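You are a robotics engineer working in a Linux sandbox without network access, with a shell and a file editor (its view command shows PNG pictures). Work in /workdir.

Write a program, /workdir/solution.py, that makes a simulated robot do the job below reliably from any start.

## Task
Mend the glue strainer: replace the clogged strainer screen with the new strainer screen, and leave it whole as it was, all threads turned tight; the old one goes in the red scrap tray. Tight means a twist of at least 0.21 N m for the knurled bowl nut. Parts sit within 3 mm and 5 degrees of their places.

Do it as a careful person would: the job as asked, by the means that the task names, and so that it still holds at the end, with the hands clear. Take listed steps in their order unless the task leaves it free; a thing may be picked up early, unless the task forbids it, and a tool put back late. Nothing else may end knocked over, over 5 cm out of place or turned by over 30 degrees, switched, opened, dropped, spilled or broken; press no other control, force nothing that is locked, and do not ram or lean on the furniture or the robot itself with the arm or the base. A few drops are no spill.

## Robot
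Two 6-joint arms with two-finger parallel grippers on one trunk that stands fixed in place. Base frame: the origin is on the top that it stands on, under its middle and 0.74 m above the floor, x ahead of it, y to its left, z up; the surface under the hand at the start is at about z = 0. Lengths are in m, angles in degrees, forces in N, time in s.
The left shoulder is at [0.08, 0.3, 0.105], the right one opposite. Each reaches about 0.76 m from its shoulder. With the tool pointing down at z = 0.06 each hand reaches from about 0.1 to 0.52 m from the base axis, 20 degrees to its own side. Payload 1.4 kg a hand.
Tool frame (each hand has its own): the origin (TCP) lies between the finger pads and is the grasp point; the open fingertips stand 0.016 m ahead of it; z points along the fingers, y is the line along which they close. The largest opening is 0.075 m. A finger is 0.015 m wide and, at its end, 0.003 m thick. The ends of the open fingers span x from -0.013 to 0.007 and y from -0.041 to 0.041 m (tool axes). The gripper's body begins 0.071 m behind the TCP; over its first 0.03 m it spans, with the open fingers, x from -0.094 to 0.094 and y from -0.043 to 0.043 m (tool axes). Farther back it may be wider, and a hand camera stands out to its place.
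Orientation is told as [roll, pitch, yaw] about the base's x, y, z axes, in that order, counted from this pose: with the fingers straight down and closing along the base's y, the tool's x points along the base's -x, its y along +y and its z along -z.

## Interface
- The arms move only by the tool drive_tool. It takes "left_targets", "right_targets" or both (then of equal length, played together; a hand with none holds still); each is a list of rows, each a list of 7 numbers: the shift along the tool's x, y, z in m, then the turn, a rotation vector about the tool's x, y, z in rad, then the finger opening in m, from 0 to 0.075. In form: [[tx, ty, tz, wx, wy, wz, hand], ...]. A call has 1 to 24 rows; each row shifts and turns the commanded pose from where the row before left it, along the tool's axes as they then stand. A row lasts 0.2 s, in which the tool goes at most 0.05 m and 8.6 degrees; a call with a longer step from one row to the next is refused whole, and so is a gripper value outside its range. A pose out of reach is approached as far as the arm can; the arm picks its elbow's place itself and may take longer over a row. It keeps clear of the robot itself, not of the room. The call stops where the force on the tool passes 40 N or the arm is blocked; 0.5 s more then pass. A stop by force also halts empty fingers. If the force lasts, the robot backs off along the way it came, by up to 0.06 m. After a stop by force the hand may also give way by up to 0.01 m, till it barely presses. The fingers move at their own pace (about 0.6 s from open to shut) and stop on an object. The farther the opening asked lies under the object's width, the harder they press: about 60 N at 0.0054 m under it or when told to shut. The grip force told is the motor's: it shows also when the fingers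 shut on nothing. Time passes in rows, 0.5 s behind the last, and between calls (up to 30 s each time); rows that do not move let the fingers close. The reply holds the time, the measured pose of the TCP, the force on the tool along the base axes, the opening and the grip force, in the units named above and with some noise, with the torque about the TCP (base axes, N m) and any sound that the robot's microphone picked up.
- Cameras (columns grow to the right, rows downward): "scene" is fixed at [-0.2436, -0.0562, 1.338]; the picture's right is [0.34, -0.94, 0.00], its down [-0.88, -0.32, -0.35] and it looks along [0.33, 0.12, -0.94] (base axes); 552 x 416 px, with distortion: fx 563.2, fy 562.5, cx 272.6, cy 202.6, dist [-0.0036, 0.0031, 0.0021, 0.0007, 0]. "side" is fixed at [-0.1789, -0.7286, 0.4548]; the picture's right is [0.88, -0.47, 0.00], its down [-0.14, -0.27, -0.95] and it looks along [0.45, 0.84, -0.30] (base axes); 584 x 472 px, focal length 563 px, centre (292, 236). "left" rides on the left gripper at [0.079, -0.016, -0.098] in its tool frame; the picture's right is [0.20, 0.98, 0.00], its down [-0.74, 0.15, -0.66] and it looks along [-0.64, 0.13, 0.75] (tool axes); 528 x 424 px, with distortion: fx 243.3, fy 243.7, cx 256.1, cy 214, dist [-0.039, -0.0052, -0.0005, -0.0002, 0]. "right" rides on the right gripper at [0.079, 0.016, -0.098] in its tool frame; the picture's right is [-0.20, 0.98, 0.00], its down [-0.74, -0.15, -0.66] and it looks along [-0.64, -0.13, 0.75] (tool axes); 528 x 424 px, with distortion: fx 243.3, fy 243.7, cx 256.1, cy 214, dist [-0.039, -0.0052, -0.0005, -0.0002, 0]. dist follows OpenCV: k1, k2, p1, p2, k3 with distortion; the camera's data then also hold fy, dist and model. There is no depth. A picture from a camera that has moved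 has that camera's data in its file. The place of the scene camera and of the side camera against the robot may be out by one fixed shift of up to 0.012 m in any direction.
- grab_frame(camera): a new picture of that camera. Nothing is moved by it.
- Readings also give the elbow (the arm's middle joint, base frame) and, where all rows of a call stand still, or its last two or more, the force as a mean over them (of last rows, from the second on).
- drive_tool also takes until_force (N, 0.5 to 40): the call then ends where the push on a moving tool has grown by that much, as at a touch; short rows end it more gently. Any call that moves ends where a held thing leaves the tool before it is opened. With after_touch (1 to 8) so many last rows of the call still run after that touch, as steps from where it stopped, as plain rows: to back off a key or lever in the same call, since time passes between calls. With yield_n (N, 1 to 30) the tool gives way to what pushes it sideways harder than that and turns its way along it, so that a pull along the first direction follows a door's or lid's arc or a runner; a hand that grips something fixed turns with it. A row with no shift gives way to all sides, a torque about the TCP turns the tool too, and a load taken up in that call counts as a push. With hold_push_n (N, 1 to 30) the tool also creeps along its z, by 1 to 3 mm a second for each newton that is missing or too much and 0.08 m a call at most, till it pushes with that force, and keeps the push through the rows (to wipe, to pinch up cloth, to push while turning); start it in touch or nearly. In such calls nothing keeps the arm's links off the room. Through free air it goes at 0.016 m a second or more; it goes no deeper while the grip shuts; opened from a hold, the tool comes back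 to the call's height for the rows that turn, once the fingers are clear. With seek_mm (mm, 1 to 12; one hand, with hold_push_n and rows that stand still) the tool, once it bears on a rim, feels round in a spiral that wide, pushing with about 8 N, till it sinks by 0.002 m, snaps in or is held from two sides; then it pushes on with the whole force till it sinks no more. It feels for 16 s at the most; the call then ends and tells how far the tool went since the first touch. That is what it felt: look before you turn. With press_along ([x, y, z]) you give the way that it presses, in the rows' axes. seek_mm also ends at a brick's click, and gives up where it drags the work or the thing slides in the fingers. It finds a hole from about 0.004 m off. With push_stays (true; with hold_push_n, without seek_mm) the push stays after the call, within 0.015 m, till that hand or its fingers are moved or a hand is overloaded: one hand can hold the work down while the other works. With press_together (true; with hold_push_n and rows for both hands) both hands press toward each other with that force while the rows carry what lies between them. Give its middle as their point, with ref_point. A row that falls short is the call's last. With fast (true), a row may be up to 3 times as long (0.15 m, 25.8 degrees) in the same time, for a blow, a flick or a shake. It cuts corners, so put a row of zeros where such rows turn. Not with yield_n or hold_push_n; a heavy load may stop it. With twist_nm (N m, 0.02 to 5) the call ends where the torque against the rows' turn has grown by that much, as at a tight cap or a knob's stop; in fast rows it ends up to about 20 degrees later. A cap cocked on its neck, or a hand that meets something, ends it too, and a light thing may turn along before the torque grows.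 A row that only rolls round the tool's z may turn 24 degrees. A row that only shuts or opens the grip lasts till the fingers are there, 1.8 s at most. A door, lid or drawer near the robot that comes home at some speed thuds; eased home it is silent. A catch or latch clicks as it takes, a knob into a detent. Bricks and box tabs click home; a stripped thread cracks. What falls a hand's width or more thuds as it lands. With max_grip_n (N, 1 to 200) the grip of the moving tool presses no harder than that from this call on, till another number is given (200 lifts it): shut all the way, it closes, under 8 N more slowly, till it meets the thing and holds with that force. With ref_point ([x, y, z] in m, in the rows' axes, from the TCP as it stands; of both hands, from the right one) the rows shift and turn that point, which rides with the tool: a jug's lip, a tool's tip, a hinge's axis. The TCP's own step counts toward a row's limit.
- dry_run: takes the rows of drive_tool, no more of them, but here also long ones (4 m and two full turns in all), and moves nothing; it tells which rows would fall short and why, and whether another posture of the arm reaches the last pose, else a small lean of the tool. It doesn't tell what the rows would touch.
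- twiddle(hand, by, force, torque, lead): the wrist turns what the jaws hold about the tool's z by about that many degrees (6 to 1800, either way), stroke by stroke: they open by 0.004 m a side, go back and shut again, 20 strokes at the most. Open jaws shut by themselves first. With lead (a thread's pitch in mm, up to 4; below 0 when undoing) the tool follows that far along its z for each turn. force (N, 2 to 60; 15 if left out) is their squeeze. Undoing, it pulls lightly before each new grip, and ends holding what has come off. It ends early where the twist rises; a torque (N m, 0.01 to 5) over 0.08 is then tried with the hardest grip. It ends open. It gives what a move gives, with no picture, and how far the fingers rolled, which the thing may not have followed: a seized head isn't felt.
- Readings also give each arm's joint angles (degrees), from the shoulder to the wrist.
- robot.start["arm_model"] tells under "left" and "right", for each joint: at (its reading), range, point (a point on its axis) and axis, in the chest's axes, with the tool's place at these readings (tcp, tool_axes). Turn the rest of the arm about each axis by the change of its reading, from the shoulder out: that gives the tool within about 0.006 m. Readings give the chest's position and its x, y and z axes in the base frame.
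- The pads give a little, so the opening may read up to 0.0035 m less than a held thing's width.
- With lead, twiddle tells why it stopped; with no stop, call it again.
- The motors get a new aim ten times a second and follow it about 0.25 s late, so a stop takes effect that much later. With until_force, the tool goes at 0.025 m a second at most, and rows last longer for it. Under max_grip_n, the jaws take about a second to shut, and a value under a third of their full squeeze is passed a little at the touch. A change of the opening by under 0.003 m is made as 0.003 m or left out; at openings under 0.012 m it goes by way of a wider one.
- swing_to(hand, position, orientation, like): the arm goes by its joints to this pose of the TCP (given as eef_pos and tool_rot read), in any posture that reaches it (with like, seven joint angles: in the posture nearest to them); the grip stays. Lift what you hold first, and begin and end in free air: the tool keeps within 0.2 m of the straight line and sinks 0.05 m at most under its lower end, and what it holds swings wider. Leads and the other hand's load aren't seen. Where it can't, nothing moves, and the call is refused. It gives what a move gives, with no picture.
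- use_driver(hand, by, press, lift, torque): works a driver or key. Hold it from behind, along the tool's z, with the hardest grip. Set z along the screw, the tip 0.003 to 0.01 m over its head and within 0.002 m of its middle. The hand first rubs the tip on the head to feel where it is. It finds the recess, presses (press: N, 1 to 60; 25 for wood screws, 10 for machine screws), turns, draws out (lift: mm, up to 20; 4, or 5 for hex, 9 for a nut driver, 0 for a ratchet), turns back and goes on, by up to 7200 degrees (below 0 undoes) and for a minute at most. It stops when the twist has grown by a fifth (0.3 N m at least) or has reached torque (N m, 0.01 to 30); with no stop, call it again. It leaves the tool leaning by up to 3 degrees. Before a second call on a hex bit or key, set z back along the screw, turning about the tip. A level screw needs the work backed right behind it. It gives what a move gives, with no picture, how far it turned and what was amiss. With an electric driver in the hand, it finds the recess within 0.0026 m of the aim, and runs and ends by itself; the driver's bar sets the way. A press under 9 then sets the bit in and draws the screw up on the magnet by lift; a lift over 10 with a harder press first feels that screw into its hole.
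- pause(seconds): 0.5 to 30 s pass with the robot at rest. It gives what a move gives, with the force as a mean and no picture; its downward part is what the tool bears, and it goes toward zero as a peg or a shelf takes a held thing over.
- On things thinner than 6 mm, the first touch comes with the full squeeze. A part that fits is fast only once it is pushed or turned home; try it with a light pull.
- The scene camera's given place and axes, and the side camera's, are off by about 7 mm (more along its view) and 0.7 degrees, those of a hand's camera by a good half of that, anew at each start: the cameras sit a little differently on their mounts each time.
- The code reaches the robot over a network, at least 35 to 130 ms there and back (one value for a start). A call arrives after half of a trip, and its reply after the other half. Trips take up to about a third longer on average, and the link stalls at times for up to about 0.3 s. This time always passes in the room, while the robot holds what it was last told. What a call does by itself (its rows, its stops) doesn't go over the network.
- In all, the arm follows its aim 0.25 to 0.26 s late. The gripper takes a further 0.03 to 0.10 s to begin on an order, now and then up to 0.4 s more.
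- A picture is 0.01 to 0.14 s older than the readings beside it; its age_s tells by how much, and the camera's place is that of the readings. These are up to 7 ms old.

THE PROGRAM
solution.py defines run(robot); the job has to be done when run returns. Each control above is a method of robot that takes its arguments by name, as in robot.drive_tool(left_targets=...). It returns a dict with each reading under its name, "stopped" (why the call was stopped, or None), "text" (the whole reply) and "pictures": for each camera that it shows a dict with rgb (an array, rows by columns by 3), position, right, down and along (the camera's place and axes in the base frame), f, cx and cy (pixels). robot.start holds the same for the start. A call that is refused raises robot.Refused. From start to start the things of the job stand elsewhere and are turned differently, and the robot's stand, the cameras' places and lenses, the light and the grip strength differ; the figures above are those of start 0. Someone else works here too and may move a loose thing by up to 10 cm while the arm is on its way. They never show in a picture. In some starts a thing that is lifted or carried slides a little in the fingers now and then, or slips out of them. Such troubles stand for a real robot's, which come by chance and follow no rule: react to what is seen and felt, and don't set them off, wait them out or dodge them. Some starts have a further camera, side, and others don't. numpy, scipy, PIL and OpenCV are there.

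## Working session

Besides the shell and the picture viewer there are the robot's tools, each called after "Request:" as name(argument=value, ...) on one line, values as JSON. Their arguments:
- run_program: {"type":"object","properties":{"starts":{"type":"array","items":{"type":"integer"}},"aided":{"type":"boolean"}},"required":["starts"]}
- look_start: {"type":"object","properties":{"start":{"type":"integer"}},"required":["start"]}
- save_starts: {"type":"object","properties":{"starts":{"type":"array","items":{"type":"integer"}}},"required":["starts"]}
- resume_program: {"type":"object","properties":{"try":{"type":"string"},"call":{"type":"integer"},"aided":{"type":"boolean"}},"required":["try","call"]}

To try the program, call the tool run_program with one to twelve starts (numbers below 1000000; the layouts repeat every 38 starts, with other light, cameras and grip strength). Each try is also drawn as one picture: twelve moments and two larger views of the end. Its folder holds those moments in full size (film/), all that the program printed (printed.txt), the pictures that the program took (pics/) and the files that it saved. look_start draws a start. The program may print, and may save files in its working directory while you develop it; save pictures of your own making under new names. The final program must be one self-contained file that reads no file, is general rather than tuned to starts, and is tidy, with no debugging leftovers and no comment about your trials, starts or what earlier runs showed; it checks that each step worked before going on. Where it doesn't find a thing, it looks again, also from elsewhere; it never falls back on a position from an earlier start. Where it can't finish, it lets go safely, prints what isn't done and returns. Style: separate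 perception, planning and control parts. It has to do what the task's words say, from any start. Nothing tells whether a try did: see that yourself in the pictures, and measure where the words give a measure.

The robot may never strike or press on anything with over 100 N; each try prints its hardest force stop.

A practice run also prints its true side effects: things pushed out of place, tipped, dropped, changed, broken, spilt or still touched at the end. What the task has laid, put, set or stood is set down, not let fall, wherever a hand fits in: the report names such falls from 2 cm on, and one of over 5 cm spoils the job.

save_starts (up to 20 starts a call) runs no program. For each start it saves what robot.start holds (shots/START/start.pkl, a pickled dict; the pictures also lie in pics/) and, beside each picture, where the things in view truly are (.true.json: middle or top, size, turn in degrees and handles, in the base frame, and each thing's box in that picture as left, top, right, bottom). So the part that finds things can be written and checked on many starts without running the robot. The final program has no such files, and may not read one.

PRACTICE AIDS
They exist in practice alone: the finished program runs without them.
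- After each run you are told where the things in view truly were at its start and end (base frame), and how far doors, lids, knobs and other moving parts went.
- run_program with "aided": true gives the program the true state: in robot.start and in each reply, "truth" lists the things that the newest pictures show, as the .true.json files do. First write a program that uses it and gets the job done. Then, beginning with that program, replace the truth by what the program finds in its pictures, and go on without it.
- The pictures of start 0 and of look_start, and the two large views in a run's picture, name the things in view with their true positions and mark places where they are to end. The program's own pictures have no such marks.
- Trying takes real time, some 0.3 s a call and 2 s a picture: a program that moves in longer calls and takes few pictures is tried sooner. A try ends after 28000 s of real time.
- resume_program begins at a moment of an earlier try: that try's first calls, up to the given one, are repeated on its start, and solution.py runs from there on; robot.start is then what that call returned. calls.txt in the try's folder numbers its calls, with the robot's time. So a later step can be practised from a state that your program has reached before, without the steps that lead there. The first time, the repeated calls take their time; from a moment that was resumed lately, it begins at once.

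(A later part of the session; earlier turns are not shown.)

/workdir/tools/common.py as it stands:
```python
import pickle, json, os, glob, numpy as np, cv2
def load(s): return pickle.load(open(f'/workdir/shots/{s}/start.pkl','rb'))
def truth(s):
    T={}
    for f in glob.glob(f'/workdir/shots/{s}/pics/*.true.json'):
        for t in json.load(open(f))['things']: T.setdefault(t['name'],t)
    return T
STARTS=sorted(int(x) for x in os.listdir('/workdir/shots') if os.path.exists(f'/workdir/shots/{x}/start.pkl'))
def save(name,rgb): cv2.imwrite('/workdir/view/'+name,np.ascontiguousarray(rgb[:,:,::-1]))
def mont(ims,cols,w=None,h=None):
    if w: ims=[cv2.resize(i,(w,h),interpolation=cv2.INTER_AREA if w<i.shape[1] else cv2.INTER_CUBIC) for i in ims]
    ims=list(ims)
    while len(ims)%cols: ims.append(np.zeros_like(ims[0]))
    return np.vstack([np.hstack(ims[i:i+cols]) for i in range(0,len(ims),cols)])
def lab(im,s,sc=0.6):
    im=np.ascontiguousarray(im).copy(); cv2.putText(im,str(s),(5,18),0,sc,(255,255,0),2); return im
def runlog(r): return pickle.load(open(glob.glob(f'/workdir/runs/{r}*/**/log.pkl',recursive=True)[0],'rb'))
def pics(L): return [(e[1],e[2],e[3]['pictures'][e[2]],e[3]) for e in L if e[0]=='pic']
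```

Request:
run_program(starts=[1,2,4,7,9,10,11,13])

```text
start 1: the program ran to its end; ended at 16 s after 15 calls; force stops 0; side effects: none; picture: runs/004_start1/film.png
truly, at the start (base frame, m): new strainer screen middle [0.226, 0.272, 0.031], turned -30.0 degrees; blue screen retainer middle [0.17, 0.15, 0.11], turned -90.0 degrees; clear strainer bowl middle [0.17, 0.15, 0.083], turned -90.0 degrees; red sealing collar middle [0.17, 0.15, 0.128], turned -90.0 degrees; knurled bowl nut middle [0.17, 0.15, 0.142], turned -90.0 degrees; clogged strainer screen middle [0.17, 0.15, 0.073], turned -90.0 degrees; red scrap tray inside top [0.2, -0.16, 0.004], turned -90.0 degrees; leaflet middle [0.437, 0.137, 0.133], turned -84.0 degrees; red scrap tray middle [0.2, -0.16, 0.015], turned -90.0 degrees
truly, at the end (base frame, m): new strainer screen middle [0.226, 0.272, 0.031], turned -30.0 degrees; blue screen retainer middle [0.17, 0.15, 0.11], turned -90.0 degrees; clear strainer bowl middle [0.17, 0.15, 0.083], turned -90.0 degrees; red sealing collar middle [0.17, 0.15, 0.128], turned -90.0 degrees; knurled bowl nut middle [0.17, 0.15, 0.142], turned -90.0 degrees; clogged strainer screen middle [0.17, 0.15, 0.073], turned -90.0 degrees; red scrap tray inside top [0.2, -0.16, 0.004], turned -90.0 degrees; leaflet middle [0.437, 0.137, 0.133], turned -84.0 degrees; red scrap tray middle [0.2, -0.16, 0.015], turned -90.0 degrees
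over t 2.0 p [ 249.3 -420.   121.1] err [-0.7  0.   1.1] rerr [-0.   0.3 -0.1] F [3.9, -0.9, 1.9] M [-0.02, 0.05, -0.07] op 0.0749 0.0 None
low t 3.8 p [ 250.4 -420.6   49.5] err [ 0.4 -0.6 -0.5] rerr [-0.1 -0.6 -0.4] F [-1.4, 0.4, -1.1] M [0.01, -0.06, 0.0] op 0.0749 0.0 None
op t 5.0 p [ 250.4 -420.6   49.6] err [ 0.4 -0.6 -0.4] rerr [-0.1 -0.6 -0.4] F [-1.8, 0.7, -0.8] M [-0.01, -0.03, -0.01] op 0.0749 0.0 None
op t 6.5 p [ 251.  -420.2   49.7] err [ 1.  -0.2 -0.3] rerr [-0.1 -0.6 -0.1] F [-1.7, 0.4, -0.3] M [-0.02, -0.01, 0.0] op 0.05 0.0 None
op t 8.0 p [ 250.9 -420.3   49.7] err [ 0.9 -0.3 -0.3] rerr [-0.1 -0.6 -0.1] F [-0.8, 1.0, 0.3] M [0.02, -0.1, 0.0] op 0.0248 0.1 None
op t 9.4 p [ 250.9 -420.4   49.7] err [ 0.9 -0.4 -0.3] rerr [-0.1 -0.6 -0.2] F [-1.3, 0.1, 0.3] M [0.01, -0.06, 0.0] op 0.0 38.8 None
vert t 11.3 p [ 250.7 -420.    44.9] err [ 0.7  0.  -0.1] rerr [-0.   0.4 -0. ] F [2.1, 0.0, 0.6] M [-0.02, 0.08, 0.01] op 0.0 38.5 None
touch t 13.6 p [ 249.4 -420.1   16. ] err [-0.6 -0.1 26. ] rerr [-0.3  0.1 -0. ] F [1.3, 1.0, 0.4] M [0.01, 0.05, -0.03] op 0.0 39.0 stopped in row 2 (right hand): the force on the tool changed by as much as was asked; the commanded pose now lies on the row's line, as far along as the tool got
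t: 13.6
left_eef_pos: [0.3056, 0.2962, 0.1345]
left_tool_rot: [-0.4, 0.9, -0.1]
left_force: [-0.2, 0.0, -0.1]
left_torque: [-0.01, 0.01, -0.02]
left_opening: 0.0749
left_gripper_force: 0.1
left_joint angles: [0.5, 4.7, 0.0, 97.8, 78.5, 89.6, 0.4]
left_elbow: [0.101, 0.3001, 0.368]
right_eef_pos: [0.2494, -0.4201, 0.016]
right_tool_rot: [-0.3, 0.1, 2.7]
right_force: [1.3, 1.0, 0.4]
right_torque: [0.01, 0.05, -0.03]
right_opening: 0.0
right_gripper_force: 39.0
right_joint angles: [-26.6, 3.4, 0.0, 126.9, 49.7, 90.3, -29.4]
right_elbow: [0.0919, -0.3158, 0.3689]
right joints allow a turn about the tool's z of: [160.0, -90.0]
chest position: [-0.0001, -0.0002, 0.105]
chest axes: [[1.0, 0.0, 0.0]
zero t 14.9 p [ 249.5 -420.2   15.9] err [ 0.1 -0.1 -0.1] rerr [-0.   0.   0.1] F [-0.1, -0.1, 1.2] M [-0.01, 0.0, -0.01] op 0.0 38.9 None
up t 16.1 p [ 249.9 -420.2   33.7] err [ 0.5 -0.1 -2.3] rerr [0.3 0.  0.1] F [0.1, 0.3, -0.6] M [0.0, 0.0, 0.01] op 0.0 38.1 None

start 2: the program ran to its end; ended at 16 s after 15 calls; force stops 0; side effects: none; picture: runs/004_start2/film.png
truly, at the start (base frame, m): new strainer screen middle [0.007, 0.088, 0.031], turned -155.0 degrees; blue screen retainer middle [0.17, 0.15, 0.11], turned -90.0 degrees; clear strainer bowl middle [0.17, 0.15, 0.083], turned -90.0 degrees; red sealing collar middle [0.17, 0.15, 0.128], turned -90.0 degrees; knurled bowl nut middle [0.17, 0.15, 0.142], turned -90.0 degrees; clogged strainer screen middle [0.17, 0.15, 0.073], turned -90.0 degrees; red scrap tray inside top [0.2, -0.16, 0.004], turned -90.0 degrees; leaflet middle [0.454, 0.24, 0.133], turned -86.0 degrees; red scrap tray middle [0.2, -0.16, 0.015], turned -90.0 degrees
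truly, at the end (base frame, m): new strainer screen middle [0.007, 0.088, 0.031], turned -155.0 degrees; blue screen retainer middle [0.17, 0.15, 0.11], turned -90.0 degrees; clear strainer bowl middle [0.17, 0.15, 0.083], turned -90.0 degrees; red sealing collar middle [0.17, 0.15, 0.128], turned -90.0 degrees; knurled bowl nut middle [0.17, 0.15, 0.142], turned -90.0 degrees; clogged strainer screen middle [0.17, 0.15, 0.073], turned -90.0 degrees; red scrap tray inside top [0.2, -0.16, 0.004], turned -90.0 degrees; leaflet middle [0.454, 0.24, 0.133], turned -86.0 degrees; red scrap tray middle [0.2, -0.16, 0.015], turned -90.0 degrees
over t 2.0 p [ 251.2 -419.3  119. ] err [ 1.2  0.7 -1. ] rerr [ 0.1  0.2 -0.2] F [2.7, -0.4, 1.3] M [0.01, 0.03, -0.05] op 0.075 0.0 None
low t 3.8 p [ 248.9 -420.    49.5] err [-1.1  0.  -0.5] rerr [ 0.3 -0.4 -0.1] F [-0.8, 0.7, -0.5] M [0.06, 0.0, 0.0] op 0.075 0.1 None
op t 5.0 p [ 248.9 -419.9   49.5] err [-1.1  0.1 -0.5] rerr [ 0.3 -0.4 -0.1] F [-1.3, 0.1, -0.4] M [0.0, -0.01, 0.0] op 0.075 0.0 None
op t 6.6 p [ 249.  -419.9   49.6] err [-1.   0.1 -0.4] rerr [ 0.2 -0.4 -0.1] F [0.0, -1.4, -0.6] M [0.04, 0.02, 0.01] op 0.0501 0.0 None
op t 8.1 p [ 249.  -419.9   49.6] err [-1.   0.1 -0.4] rerr [ 0.1 -0.4 -0.2] F [-0.4, 0.4, 1.2] M [0.03, 0.02, 0.01] op 0.0249 0.0 None
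op t 9.6 p [ 249.  -419.8   49.6] err [-1.   0.2 -0.4] rerr [ 0.  -0.4 -0.3] F [-0.7, 0.8, 0.9] M [0.02, -0.01, 0.01] op 0.0 43.0 None
vert t 11.6 p [ 249.9 -420.    45. ] err [-0.1  0.   0. ] rerr [-0.   0.4 -0. ] F [1.2, -0.1, -0.9] M [0.0, 0.02, 0.02] op 0.0 42.8 None
touch t 13.8 p [ 248.9 -420.6   16.9] err [-1.1 -0.6 26.9] rerr [-0.1  0.2 -0. ] F [-0.5, 0.3, -0.1] M [-0.02, 0.02, 0.0] op 0.0 43.0 stopped in row 2 (right hand): the force on the tool changed by as much as was asked; the commanded pose now lies on the row's line, as far along as the tool got
t: 13.8
left_eef_pos: [0.308, 0.2962, 0.1194]
left_tool_rot: [-0.3, 0.2, -0.1]
left_force: [0.8, -0.8, -0.3]
left_torque: [0.04, 0.0, -0.03]
left_opening: 0.075
left_gripper_force: 0.0
left_joint angles: [0.5, 4.5, 0.0, 101.3, 74.4, 89.7, 0.5]
left_elbow: [0.1009, 0.3, 0.3679]
right_eef_pos: [0.2489, -0.4206, 0.0169]
right_tool_rot: [-0.1, 0.2, 2.7]
right_force: [-0.5, 0.3, -0.1]
right_torque: [-0.02, 0.02, 0.0]
right_opening: 0.0
right_gripper_force: 43.0
right_joint angles: [-26.8, 3.4, 0.0, 126.6, 50.1, 90.2, -29.5]
right_elbow: [0.0919, -0.3161, 0.3691]
right joints allow a turn about the tool's z of: [160.0, -90.0]
chest position: [0.0001, 0.0, 0.1048]
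chest axes: [[1.0, 0.0, 0.0], [0.0
zero t 15.2 p [ 249.  -420.5   16.9] err [0.1 0.1 0. ] rerr [0. 0. 0.] F [-0.7, 0.7, -0.2] M [0.0, 0.01, 0.01] op 0.0 43.0 None
up t 16.4 p [ 249.7 -419.9   33.8] err [ 0.8  0.7 -3.1] rerr [-0.   0.1  0.1] F [-0.8, 0.3, -1.0] M [-0.02, -0.02, 0.03] op 0.0 43.1 None

start 4: the program ran to its end; ended at 15 s after 15 calls; force stops 0; side effects: none; picture: runs/004_start4/film.png
truly, at the start (base frame, m): new strainer screen middle [0.111, -0.007, 0.031], turned -109.0 degrees; blue screen retainer middle [0.17, 0.15, 0.11], turned -90.0 degrees; clear strainer bowl middle [0.17, 0.15, 0.083], turned -90.0 degrees; red sealing collar middle [0.17, 0.15, 0.128], turned -90.0 degrees; knurled bowl nut middle [0.17, 0.15, 0.142], turned -90.0 degrees; clogged strainer screen middle [0.17, 0.15, 0.073], turned -90.0 degrees; red scrap tray inside top [0.2, -0.16, 0.004], turned -90.0 degrees; leaflet middle [0.448, 0.229, 0.133], turned -92.0 degrees; red scrap tray middle [0.2, -0.16, 0.015], turned -90.0 degrees
truly, at the end (base frame, m): new strainer screen middle [0.111, -0.007, 0.031], turned -109.0 degrees; blue screen retainer middle [0.17, 0.15, 0.11], turned -90.0 degrees; clear strainer bowl middle [0.17, 0.15, 0.083], turned -90.0 degrees; red sealing collar middle [0.17, 0.15, 0.128], turned -90.0 degrees; knurled bowl nut middle [0.17, 0.15, 0.142], turned -90.0 degrees; clogged strainer screen middle [0.17, 0.15, 0.073], turned -90.0 degrees; red scrap tray inside top [0.2, -0.16, 0.004], turned -90.0 degrees; leaflet middle [0.448, 0.229, 0.133], turned -92.0 degrees; red scrap tray middle [0.2, -0.16, 0.015], turned -90.0 degrees
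over t 2.0 p [ 249.2 -420.6  121.5] err [-0.8 -0.6  1.5] rerr [ 0.2  0.6 -0. ] F [1.5, -1.0, 0.7] M [0.01, 0.02, -0.03] op 0.075 0.1 None
low t 3.7 p [ 249.2 -419.2   51.3] err [-0.8  0.8  1.3] rerr [-0.1 -0.5 -0.1] F [-1.3, 0.1, 0.7] M [0.02, -0.04, -0.02] op 0.075 0.1 None
op t 4.9 p [ 249.3 -419.2   51.3] err [-0.7  0.8  1.3] rerr [-0.1 -0.5 -0.1] F [-0.6, 0.7, 0.3] M [0.02, -0.04, -0.01] op 0.075 0.1 None
op t 6.3 p [ 249.4 -419.2   50.8] err [-0.6  0.8  0.8] rerr [ 0.  -0.2 -0.2] F [-1.5, 0.6, 0.4] M [0.0, -0.05, -0.01] op 0.0499 0.1 None
op t 7.7 p [ 249.5 -419.2   51. ] err [-0.5  0.8  1. ] rerr [ 0.  -0.2 -0. ] F [-0.1, 0.0, 0.3] M [-0.01, -0.01, -0.04] op 0.025 0.0 None
op t 9.1 p [ 249.4 -419.4   51. ] err [-0.6  0.6  1. ] rerr [ 0.1 -0.2 -0.1] F [-0.5, 0.3, 1.7] M [-0.02, 0.0, 0.0] op 0.0 39.4 None
vert t 10.9 p [ 249.4 -420.5   45. ] err [-0.6 -0.5  0. ] rerr [-0.   0.4  0.1] F [2.1, -0.8, 0.7] M [0.02, 0.07, 0.03] op 0.0 38.8 None
touch t 13.1 p [ 248.8 -420.5   16.9] err [-1.2 -0.5 26.9] rerr [-0.3  0.1  0.3] F [2.7, -0.9, -0.3] M [-0.04, 0.02, 0.05] op 0.0 39.1 stopped in row 2 (right hand): the force on the tool changed by as much as was asked; the commanded pose now lies on the row's line, as far along as the tool got
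t: 13.1
left_eef_pos: [0.3087, 0.2959, 0.1164]
left_tool_rot: [-0.5, 0.0, -0.1]
left_force: [-0.2, 0.7, -0.1]
left_torque: [0.02, 0.02, -0.04]
left_opening: 0.075
left_gripper_force: 0.0
left_joint angles: [0.5, 4.5, 0.0, 101.8, 73.7, 89.5, 0.4]
left_elbow: [0.1011, 0.3, 0.368]
right_eef_pos: [0.2488, -0.4205, 0.0169]
right_tool_rot: [-0.3, 0.1, 3.0]
right_force: [2.7, -0.9, -0.3]
right_torque: [-0.04, 0.02, 0.05]
right_opening: 0.0
right_gripper_force: 39.1
right_joint angles: [-26.7, 3.2, 0.0, 126.8, 50.0, 90.3, -29.7]
right_elbow: [0.0911, -0.3161, 0.369]
right joints allow a turn about the tool's z of: [160.0, -90.0]
chest position: [0.0001, -0.0001, 0.1049]
chest axes: [[1.0, 0.0, 0.0],
zero t 14.3 p [ 249.  -420.8   16.6] err [ 0.2 -0.3 -0.3] rerr [ 0.  -0.1 -0.1] F [1.3, -0.2, 0.2] M [0.02, 0.06, -0.01] op 0.0 39.0 None
up t 15.4 p [ 248.8 -420.5   33.1] err [ 0.   0.  -3.8] rerr [ 0.4  0.2 -0.3] F [0.7, -0.2, -0.7] M [0.01, -0.01, 0.02] op 0.0 39.2 None

start 7: the program ran to its end; ended at 16 s after 15 calls; force stops 0; side effects: none; picture: runs/004_start7/film.png
truly, at the start (base frame, m): new strainer screen middle [0.234, 0.027, 0.031], turned -125.0 degrees; blue screen retainer middle [0.17, 0.15, 0.11], turned -90.0 degrees; clear strainer bowl middle [0.17, 0.15, 0.083], turned -90.0 degrees; red sealing collar middle [0.17, 0.15, 0.128], turned -90.0 degrees; knurled bowl nut middle [0.17, 0.15, 0.142], turned -90.0 degrees; clogged strainer screen middle [0.17, 0.15, 0.073], turned -90.0 degrees; red scrap tray inside top [0.2, -0.16, 0.004], turned -90.0 degrees; leaflet middle [0.434, 0.258, 0.133], turned -82.0 degrees; red scrap tray middle [0.2, -0.16, 0.015], turned -90.0 degrees
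truly, at the end (base frame, m): new strainer screen middle [0.234, 0.027, 0.031], turned -125.0 degrees; blue screen retainer middle [0.17, 0.15, 0.11], turned -90.0 degrees; clear strainer bowl middle [0.17, 0.15, 0.083], turned -90.0 degrees; red sealing collar middle [0.17, 0.15, 0.128], turned -90.0 degrees; knurled bowl nut middle [0.17, 0.15, 0.142], turned -90.0 degrees; clogged strainer screen middle [0.17, 0.15, 0.073], turned -90.0 degrees; red scrap tray inside top [0.2, -0.16, 0.004], turned -90.0 degrees; leaflet middle [0.434, 0.258, 0.133], turned -82.0 degrees; red scrap tray middle [0.2, -0.16, 0.015], turned -90.0 degrees
over t 2.0 p [ 250.3 -420.8  121.1] err [ 0.3 -0.8  1.1] rerr [ 0.2  0.4 -0.2] F [3.9, -0.7, 0.4] M [-0.06, 0.0, -0.06] op 0.0749 0.1 None
low t 3.8 p [ 251.2 -420.5   50. ] err [ 1.2 -0.5  0. ] rerr [ 0.2 -0.5 -0.3] F [-1.1, 1.2, -0.1] M [-0.02, -0.04, 0.0] op 0.0749 0.1 None
op t 5.0 p [ 251.2 -420.5   49.9] err [ 1.2 -0.5 -0.1] rerr [ 0.2 -0.5 -0.3] F [-1.0, 0.1, -0.2] M [-0.01, -0.01, 0.01] op 0.0749 0.0 None
op t 6.5 p [ 251.1 -420.4   50. ] err [ 1.1 -0.4  0. ] rerr [ 0.1 -0.5 -0.3] F [0.1, 0.4, -0.1] M [0.02, -0.02, 0.01] op 0.0502 0.1 None
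op t 8.0 p [ 250.7 -420.1   49.9] err [ 0.7 -0.1 -0.1] rerr [ 0.  -0.3 -0.1] F [-0.2, 0.6, 0.1] M [0.05, -0.02, -0.01] op 0.0251 0.1 None
op t 9.5 p [ 250.7 -420.2   49.9] err [ 0.7 -0.2 -0.1] rerr [ 0.  -0.3 -0.1] F [-0.7, 1.0, -0.3] M [0.02, -0.03, 0.0] op 0.0 42.3 None
vert t 11.4 p [ 249.2 -419.9   45.1] err [-0.8  0.1  0.1] rerr [-0.1  0.5 -0.1] F [0.9, -0.5, 0.6] M [-0.02, 0.04, -0.03] op 0.0 42.1 None
touch t 13.7 p [ 248.4 -419.5   17.1] err [-1.6  0.5 27.1] rerr [-0.3  0.3  0.1] F [-0.1, -0.1, 0.8] M [0.01, 0.02, 0.0] op 0.0 42.4 stopped in row 2 (right hand): the force on the tool changed by as much as was asked; the commanded pose now lies on the row's line, as far along as the tool got
t: 13.7
left_eef_pos: [0.3055, 0.2966, 0.132]
left_tool_rot: [-0.3, 1.0, 0.0]
left_force: [0.3, -0.1, 0.0]
left_torque: [-0.02, 0.03, -0.01]
left_opening: 0.0749
left_gripper_force: 0.3
left_joint angles: [0.5, 4.6, 0.0, 98.4, 78.0, 89.7, 0.5]
left_elbow: [0.1009, 0.3, 0.368]
right_eef_pos: [0.2484, -0.4195, 0.0171]
right_tool_rot: [-0.3, 0.3, 2.8]
right_force: [-0.1, -0.1, 0.8]
right_torque: [0.01, 0.02, 0.0]
right_opening: 0.0
right_gripper_force: 42.4
right_joint angles: [-26.5, 3.2, 0.0, 126.8, 50.2, 90.4, -29.3]
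right_elbow: [0.0908, -0.3152, 0.3691]
right joints allow a turn about the tool's z of: [160.0, -90.0]
chest position: [-0.0001, 0.0001, 0.1048]
chest axes: [[1.0, 0.0, 0.0], [0
zero t 15.0 p [ 248.4 -419.5   17.1] err [0. 0. 0.] rerr [0. 0. 0.] F [-0.1, -0.8, 0.7] M [-0.01, 0.05, -0.01] op 0.0 42.3 None
up t 16.2 p [ 249.7 -419.4   35.8] err [ 1.3  0.1 -1.3] rerr [ 0.2 -0.1 -0.1] F [3.0, -0.8, -0.1] M [-0.03, -0.06, -0.03] op 0.0 42.2 None

start 9: the program ran to its end; ended at 16 s after 15 calls; force stops 0; side effects: none; picture: runs/004_start9/film.png
truly, at the start (base frame, m): new strainer screen middle [0.071, 0.127, 0.031], turned -94.0 degrees; blue screen retainer middle [0.17, 0.15, 0.11], turned -90.0 degrees; clear strainer bowl middle [0.17, 0.15, 0.083], turned -90.0 degrees; red sealing collar middle [0.17, 0.15, 0.128], turned -90.0 degrees; knurled bowl nut middle [0.17, 0.15, 0.142], turned -90.0 degrees; clogged strainer screen middle [0.17, 0.15, 0.073], turned -90.0 degrees; red scrap tray inside top [0.162, -0.049, 0.004], turned -163.0 degrees; leaflet middle [0.365, 0.278, 0.133], turned -91.0 degrees; red scrap tray middle [0.162, -0.049, 0.015], turned -163.0 degrees
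truly, at the end (base frame, m): new strainer screen middle [0.071, 0.127, 0.031], turned -94.0 degrees; blue screen retainer middle [0.17, 0.15, 0.11], turned -90.0 degrees; clear strainer bowl middle [0.17, 0.15, 0.083], turned -90.0 degrees; red sealing collar middle [0.17, 0.15, 0.128], turned -90.0 degrees; knurled bowl nut middle [0.17, 0.15, 0.142], turned -90.0 degrees; clogged strainer screen middle [0.17, 0.15, 0.073], turned -90.0 degrees; red scrap tray inside top [0.162, -0.049, 0.004], turned -163.0 degrees; leaflet middle [0.365, 0.278, 0.133], turned -91.0 degrees; red scrap tray middle [0.162, -0.049, 0.015], turned -163.0 degrees
over t 2.0 p [ 250.1 -419.2  119.5] err [ 0.1  0.8 -0.5] rerr [-0.   0.3  0.1] F [1.0, 1.1, 1.0] M [0.01, 0.02, -0.04] op 0.0749 0.1 None
low t 3.8 p [ 250.1 -420.2   49.2] err [ 0.1 -0.2 -0.8] rerr [ 0.1 -0.6 -0.2] F [-0.5, 0.0, -0.1] M [0.04, -0.06, -0.02] op 0.0749 0.1 None
op t 5.0 p [ 250.1 -420.2   49.2] err [ 0.1 -0.2 -0.8] rerr [ 0.1 -0.6 -0.2] F [-1.0, 0.6, -0.4] M [0.0, -0.03, 0.02] op 0.0749 0.1 None
op t 6.5 p [ 249.8 -419.7   49.2] err [-0.2  0.3 -0.8] rerr [ 0.2 -0.4 -0.2] F [-2.1, -0.5, -0.3] M [-0.01, -0.03, 0.01] op 0.0499 0.0 None
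op t 8.0 p [ 250.1 -419.8   49.5] err [ 0.1  0.2 -0.5] rerr [ 0.3 -0.1 -0.3] F [-1.9, -0.3, -0.5] M [0.01, -0.04, 0.04] op 0.025 0.1 None
op t 9.5 p [ 250.1 -419.7   49.6] err [ 0.1  0.3 -0.4] rerr [ 0.1 -0.1 -0.3] F [-0.1, 1.0, -0.5] M [0.01, -0.03, 0.0] op 0.0 39.5 None
vert t 11.4 p [ 249.2 -420.    45.7] err [-0.8  0.   0.7] rerr [-0.   0.6  0.1] F [1.8, 0.0, 0.2] M [-0.04, 0.01, 0.0] op 0.0 39.3 None
touch t 13.6 p [ 249.  -421.1   17.2] err [-1.  -1.1 27.2] rerr [-0.   0.5  0.1] F [-0.1, -0.1, 0.5] M [0.01, 0.02, -0.03] op 0.0 39.4 stopped in row 2 (right hand): the force on the tool changed by as much as was asked; the commanded pose now lies on the row's line, as far along as the tool got
t: 13.6
left_eef_pos: [0.2387, 0.4609, 0.1121]
left_tool_rot: [-0.5, 0.2, 0.0]
left_force: [0.2, -0.4, -0.3]
left_torque: [-0.01, -0.01, 0.01]
left_opening: 0.0749
left_gripper_force: 0.0
left_joint angles: [-36.1, 1.1, 0.0, 106.5, 72.8, 89.7, -36.0]
left_elbow: [0.08, 0.3149, 0.3691]
right_eef_pos: [0.249, -0.4211, 0.0172]
right_tool_rot: [0.0, 0.5, 2.8]
right_force: [-0.1, -0.1, 0.5]
right_torque: [0.01, 0.02, -0.03]
right_opening: 0.0
right_gripper_force: 39.4
right_joint angles: [-26.8, 3.7, 0.0, 126.3, 50.4, 90.3, -29.6]
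right_elbow: [0.0931, -0.3169, 0.3679]
right joints allow a turn about the tool's z of: [160.0, -90.0]
chest position: [0.0002, 0.0001, 0.1053]
chest axes: [[1.0, 0.0, 
zero t 14.9 p [ 249.1 -420.9   17.2] err [0.1 0.2 0. ] rerr [0. 0. 0.] F [0.1, -0.3, 0.3] M [0.02, 0.03, -0.02] op 0.0 38.5 None
up t 16.1 p [ 249.1 -420.4   34.5] err [ 0.1  0.7 -2.7] rerr [0. 0. 0.] F [0.2, 0.4, -0.2] M [-0.02, -0.01, -0.02] op 0.0 39.3 None

start 10: the program ran to its end; ended at 17 s after 15 calls; force stops 0; side effects: none; picture: runs/004_start10/film.png
truly, at the start (base frame, m): new strainer screen middle [0.261, 0.133, 0.031], turned 5.0 degrees; blue screen retainer middle [0.17, 0.15, 0.11], turned -90.0 degrees; clear strainer bowl middle [0.17, 0.15, 0.083], turned -90.0 degrees; red sealing collar middle [0.17, 0.15, 0.128], turned -90.0 degrees; knurled bowl nut middle [0.17, 0.15, 0.142], turned -90.0 degrees; clogged strainer screen middle [0.17, 0.15, 0.073], turned -90.0 degrees; red scrap tray inside top [0.175, -0.033, 0.004], turned 73.0 degrees; leaflet middle [0.498, 0.162, 0.133], turned -89.0 degrees; red scrap tray middle [0.175, -0.033, 0.015], turned 73.0 degrees; ink cartridge middle [0.77, 0.05, 0.098], turned -90.0 degrees
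truly, at the end (base frame, m): new strainer screen middle [0.261, 0.133, 0.031], turned 5.0 degrees; blue screen retainer middle [0.17, 0.15, 0.11], turned -90.0 degrees; clear strainer bowl middle [0.17, 0.15, 0.083], turned -90.0 degrees; red sealing collar middle [0.17, 0.15, 0.128], turned -90.0 degrees; knurled bowl nut middle [0.17, 0.15, 0.142], turned -90.0 degrees; clogged strainer screen middle [0.17, 0.15, 0.073], turned -90.0 degrees; red scrap tray inside top [0.175, -0.033, 0.004], turned 73.0 degrees; leaflet middle [0.498, 0.162, 0.133], turned -89.0 degrees; red scrap tray middle [0.175, -0.033, 0.015], turned 73.0 degrees; ink cartridge middle [0.77, 0.05, 0.098], turned -90.0 degrees
over t 2.0 p [ 252.9 -418.5  121.3] err [2.9 1.5 1.3] rerr [ 0.2  0.1 -0.1] F [4.2, -2.7, 2.6] M [-0.02, 0.04, -0.04] op 0.075 0.0 None
low t 3.8 p [ 249.2 -420.2   50.8] err [-0.8 -0.2  0.8] rerr [ 0.5 -0.3 -0. ] F [-1.2, 0.9, -0.1] M [0.05, 0.02, 0.02] op 0.075 0.1 None
op t 5.1 p [ 249.3 -420.2   50.8] err [-0.7 -0.2  0.8] rerr [ 0.5 -0.3 -0. ] F [-1.0, 0.7, -0.5] M [0.03, -0.01, 0.0] op 0.075 0.1 None
op t 6.6 p [ 249.6 -419.8   51. ] err [-0.4  0.2  1. ] rerr [ 0.1 -0.2 -0.1] F [-0.4, 0.2, -0.4] M [-0.01, 0.01, 0.02] op 0.05 0.0 None
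op t 8.2 p [ 249.5 -420.2   50.8] err [-0.5 -0.2  0.8] rerr [ 0.1 -0.2 -0.1] F [-0.6, 0.1, -0.1] M [0.01, 0.01, 0.0] op 0.025 0.2 None
op t 9.8 p [ 249.6 -420.7   50.9] err [-0.4 -0.7  0.9] rerr [ 0.  0. -0.] F [-0.1, 0.7, -0.1] M [0.0, -0.02, 0.0] op 0.0 40.7 None
vert t 11.8 p [ 251.  -420.8   45.8] err [ 1.  -0.8  0.8] rerr [-0.1  0.3  0.1] F [0.8, -0.4, 0.6] M [-0.04, 0.01, 0.0] op 0.0 40.8 None
touch t 14.2 p [ 248.8 -420.4   16. ] err [-1.2 -0.4 26. ] rerr [-0.2  0.3  0.1] F [-0.1, 0.0, -1.0] M [0.01, 0.0, -0.02] op 0.0 40.8 stopped in row 2 (right hand): the force on the tool changed by as much as was asked; the commanded pose now lies on the row's line, as far along as the tool got
t: 14.2
left_eef_pos: [0.3984, 0.2959, 0.1249]
left_tool_rot: [-0.1, 0.6, -0.1]
left_force: [0.1, -0.7, 0.4]
left_torque: [0.01, 0.01, 0.0]
left_opening: 0.075
left_gripper_force: 0.1
left_joint angles: [0.6, 25.5, 0.0, 73.4, 81.7, 89.9, 0.5]
left_elbow: [0.1941, 0.2989, 0.3431]
right_eef_pos: [0.2488, -0.4204, 0.016]
right_tool_rot: [-0.2, 0.3, 2.8]
right_force: [-0.1, 0.0, -1.0]
right_torque: [0.01, 0.0, -0.02]
right_opening: 0.0
right_gripper_force: 40.8
right_joint angles: [-26.7, 3.5, 0.0, 126.8, 49.9, 90.3, -29.6]
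right_elbow: [0.092, -0.3161, 0.3687]
right joints allow a turn about the tool's z of: [160.0, -90.0]
chest position: [0.0001, 0.0, 0.105]
chest axes: [[1.0, 0.0, 0.0], [0.0,
zero t 15.6 p [ 248.8 -420.4   16. ] err [0. 0. 0.] rerr [0. 0. 0.] F [0.8, -0.3, 0.0] M [0.01, 0.02, 0.0] op 0.0 40.6 None
up t 16.9 p [ 249.1 -420.6   33.3] err [ 0.3 -0.2 -2.7] rerr [-0.  -0.   0.1] F [1.0, -0.2, 0.0] M [-0.03, 0.0, 0.02] op 0.0 41.0 None

start 11: the program ran to its end; ended at 16 s after 15 calls; force stops 0; side effects: none; picture: runs/004_start11/film.png
truly, at the start (base frame, m): new strainer screen middle [0.203, 0.054, 0.031], turned 163.0 degrees; blue screen retainer middle [0.17, 0.15, 0.11], turned -90.0 degrees; clear strainer bowl middle [0.17, 0.15, 0.083], turned -90.0 degrees; red sealing collar middle [0.17, 0.15, 0.128], turned -90.0 degrees; knurled bowl nut middle [0.17, 0.15, 0.142], turned -90.0 degrees; clogged strainer screen middle [0.17, 0.15, 0.073], turned -90.0 degrees; red scrap tray inside top [0.2, -0.16, 0.004], turned -90.0 degrees; leaflet middle [0.41, 0.151, 0.133], turned -105.0 degrees; red scrap tray middle [0.2, -0.16, 0.015], turned -90.0 degrees
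truly, at the end (base frame, m): new strainer screen middle [0.203, 0.054, 0.031], turned 163.0 degrees; blue screen retainer middle [0.17, 0.15, 0.11], turned -90.0 degrees; clear strainer bowl middle [0.17, 0.15, 0.083], turned -90.0 degrees; red sealing collar middle [0.17, 0.15, 0.128], turned -90.0 degrees; knurled bowl nut middle [0.17, 0.15, 0.142], turned -90.0 degrees; clogged strainer screen middle [0.17, 0.15, 0.073], turned -90.0 degrees; red scrap tray inside top [0.2, -0.16, 0.004], turned -90.0 degrees; leaflet middle [0.41, 0.151, 0.133], turned -105.0 degrees; red scrap tray middle [0.2, -0.16, 0.015], turned -90.0 degrees
over t 2.0 p [ 249.  -419.   119.9] err [-1.   1.  -0.1] rerr [-0.   0.5  0.2] F [1.5, -1.7, -0.4] M [0.01, -0.05, -0.04] op 0.075 0.0 None
low t 3.7 p [ 249.3 -418.9   51. ] err [-0.7  1.1  1. ] rerr [-0.2 -0.2 -0.1] F [-1.4, 0.0, 0.2] M [0.03, -0.01, 0.04] op 0.075 0.1 None
op t 4.9 p [ 249.3 -418.9   51. ] err [-0.7  1.1  1. ] rerr [-0.2 -0.2 -0.1] F [-1.1, 0.7, -0.1] M [0.0, -0.05, -0.01] op 0.075 0.1 None
op t 6.3 p [ 249.2 -418.9   50.7] err [-0.8  1.1  0.7] rerr [-0.1 -0.  -0.2] F [-1.1, 0.7, -0.3] M [-0.01, -0.03, 0.03] op 0.05 0.0 None
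op t 7.8 p [ 249.1 -419.1   50.7] err [-0.9  0.9  0.7] rerr [-0.1 -0.1 -0.2] F [-0.8, 0.5, -0.9] M [-0.01, 0.01, 0.01] op 0.025 0.1 None
op t 9.2 p [ 249.1 -419.2   50.7] err [-0.9  0.8  0.7] rerr [-0.1 -0.1 -0.2] F [0.4, -0.5, -0.2] M [-0.02, 0.01, 0.0] op 0.0 42.0 None
vert t 11.0 p [ 250.  -419.6   45.6] err [0.  0.4 0.6] rerr [-0.3  0.5  0.2] F [0.7, 0.2, 0.2] M [-0.02, 0.03, 0.0] op 0.0 42.8 None
touch t 13.2 p [ 249.9 -420.2   16.8] err [-0.1 -0.2 26.8] rerr [-0.3  0.2  0.1] F [0.5, -0.4, 0.5] M [0.05, 0.01, 0.01] op 0.0 42.3 stopped in row 2 (right hand): the force on the tool changed by as much as was asked; the commanded pose now lies on the row's line, as far along as the tool got
t: 13.2
left_eef_pos: [0.3024, 0.2965, 0.1486]
left_tool_rot: [-0.4, 1.7, 0.0]
left_force: [-0.6, -0.2, -0.4]
left_torque: [0.02, 0.0, 0.01]
left_opening: 0.075
left_gripper_force: 0.1
left_joint angles: [0.5, 4.8, 0.0, 94.6, 82.3, 89.6, 0.5]
left_elbow: [0.102, 0.3002, 0.368]
right_eef_pos: [0.2499, -0.4202, 0.0168]
right_tool_rot: [-0.3, 0.2, 2.8]
right_force: [0.5, -0.4, 0.5]
right_torque: [0.05, 0.01, 0.01]
right_opening: 0.0
right_gripper_force: 42.3
right_joint angles: [-26.6, 3.5, 0.0, 126.6, 50.0, 90.4, -29.4]
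right_elbow: [0.0921, -0.3162, 0.369]
right joints allow a turn about the tool's z of: [160.0, -90.0]
chest position: [-0.0, 0.0001, 0.1048]
chest axes: [[1.0, 0.0, 0.0], [0.0,
zero t 14.4 p [ 249.9 -420.2   16.7] err [ 0.   0.  -0.1] rerr [0. 0. 0.] F [-0.2, 0.4, -0.2] M [0.02, -0.01, 0.03] op 0.0 42.3 None
up t 15.6 p [ 249.4 -420.    34.2] err [-0.5  0.2 -2.6] rerr [ 0.1  0.1 -0.1] F [0.0, 0.1, -0.5] M [-0.04, 0.0, -0.01] op 0.0 42.2 None

start 13: the program ran to its end; ended at 16 s after 15 calls; force stops 0; side effects: none; picture: runs/004_start13/film.png
truly, at the start (base frame, m): new strainer screen middle [0.235, 0.062, 0.031], turned -63.0 degrees; blue screen retainer middle [0.17, 0.15, 0.11], turned -90.0 degrees; clear strainer bowl middle [0.17, 0.15, 0.083], turned -90.0 degrees; red sealing collar middle [0.17, 0.15, 0.128], turned -90.0 degrees; knurled bowl nut middle [0.17, 0.15, 0.142], turned -90.0 degrees; clogged strainer screen middle [0.17, 0.15, 0.073], turned -90.0 degrees; red scrap tray inside top [0.2, -0.16, 0.004], turned -90.0 degrees; leaflet middle [0.473, 0.199, 0.133], turned -99.0 degrees; red scrap tray middle [0.2, -0.16, 0.015], turned -90.0 degrees
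truly, at the end (base frame, m): new strainer screen middle [0.235, 0.062, 0.031], turned -63.0 degrees; blue screen retainer middle [0.17, 0.15, 0.11], turned -90.0 degrees; clear strainer bowl middle [0.17, 0.15, 0.083], turned -90.0 degrees; red sealing collar middle [0.17, 0.15, 0.128], turned -90.0 degrees; knurled bowl nut middle [0.17, 0.15, 0.142], turned -90.0 degrees; clogged strainer screen middle [0.17, 0.15, 0.073], turned -90.0 degrees; red scrap tray inside top [0.2, -0.16, 0.004], turned -90.0 degrees; leaflet middle [0.473, 0.199, 0.133], turned -99.0 degrees; red scrap tray middle [0.2, -0.16, 0.015], turned -90.0 degrees
over t 2.0 p [ 249.8 -419.8  119.6] err [-0.2  0.2 -0.4] rerr [-0.   0.4 -0.1] F [0.6, 0.8, -0.4] M [-0.05, -0.02, -0.04] op 0.075 0.0 None
low t 3.8 p [ 249.7 -418.6   51. ] err [-0.3  1.4  1. ] rerr [ 0.  -0.3 -0.2] F [-1.0, 0.4, -0.3] M [-0.01, 0.01, 0.0] op 0.075 0.1 None
op t 4.9 p [ 249.7 -418.6   51. ] err [-0.3  1.4  1. ] rerr [ 0.  -0.3 -0.2] F [-0.6, 0.5, 0.0] M [-0.02, 0.0, -0.02] op 0.075 0.0 None
op t 6.4 p [ 249.7 -418.4   51. ] err [-0.3  1.6  1. ] rerr [ 0.  -0.1 -0.2] F [-1.9, -0.1, -0.4] M [0.01, -0.04, -0.03] op 0.0499 0.1 None
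op t 7.8 p [ 249.6 -418.5   51. ] err [-0.4  1.5  1. ] rerr [ 0.  -0.1 -0.2] F [-0.4, -0.2, -0.5] M [-0.03, 0.0, -0.05] op 0.0251 0.1 None
op t 9.3 p [ 249.7 -418.6   51. ] err [-0.3  1.4  1. ] rerr [ 0.  -0.1 -0.2] F [-0.9, 0.9, 0.0] M [-0.01, -0.01, 0.0] op 0.0 41.7 None
vert t 11.2 p [ 250.2 -419.6   46. ] err [0.2 0.4 1. ] rerr [-0.2  0.6 -0.3] F [1.0, -0.7, 0.0] M [0.03, 0.03, -0.02] op 0.0 41.7 None
touch t 13.4 p [ 249.4 -420.3   15.8] err [-0.6 -0.3 25.8] rerr [-0.4  0.4 -0.2] F [-0.1, 0.1, 0.1] M [0.0, 0.0, 0.02] op 0.0 41.7 stopped in row 2 (right hand): the force on the tool changed by as much as was asked; the commanded pose now lies on the row's line, as far along as the tool got
t: 13.4
left_eef_pos: [0.3934, 0.2959, 0.1425]
left_tool_rot: [-0.3, 2.0, 0.0]
left_force: [0.0, -0.4, -0.5]
left_torque: [0.0, 0.03, 0.03]
left_opening: 0.075
left_gripper_force: 0.0
left_joint angles: [0.5, 26.3, 0.0, 68.5, 87.2, 89.7, 0.5]
left_elbow: [0.1971, 0.299, 0.3422]
right_eef_pos: [0.2494, -0.4203, 0.0158]
right_tool_rot: [-0.4, 0.4, 2.5]
right_force: [-0.1, 0.1, 0.1]
right_torque: [0.0, 0.0, 0.02]
right_opening: 0.0
right_gripper_force: 41.7
right_joint angles: [-26.6, 3.5, 0.0, 126.7, 49.9, 90.5, -29.1]
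right_elbow: [0.092, -0.3159, 0.3691]
right joints allow a turn about the tool's z of: [160.0, -90.0]
chest position: [-0.0002, 0.0, 0.1049]
chest axes: [[1.0, 0.0, 0.0], [0.0, 
zero t 14.7 p [ 249.7 -420.    15.6] err [ 0.3  0.3 -0.2] rerr [ 0.4 -0.3 -0. ] F [0.9, -0.3, 0.5] M [0.01, 0.04, -0.03] op 0.0 42.0 None
up t 15.9 p [ 249.4 -420.2   33. ] err [ 0.   0.1 -2.8] rerr [ 0.4 -0.3 -0. ] F [0.4, -0.6, -0.8] M [-0.05, -0.04, -0.02] op 0.0 41.9 None
```

```bash
cd /workdir; cat >> tools/explib.py <<'E'
import builtins
_out=open('out.txt','w')
def print(*a,**k): builtins.print(*a,**k,file=_out,flush=True)
E
python3 - <<'E'
import sys; sys.path.insert(0,'tools')
from common import *
P=pics(runlog('004_start4'))
g=lambda im:(255*(im/255.)**0.7).astype(np.uint8)
save('c.png',mont([cv2.resize(g(p['rgb'][140:424,20:520]),None,fx=2,fy=2,interpolation=cv2.INTER_CUBIC) for t,c,p,r in P[:4]],2))
E
```

```text
(no output)
```

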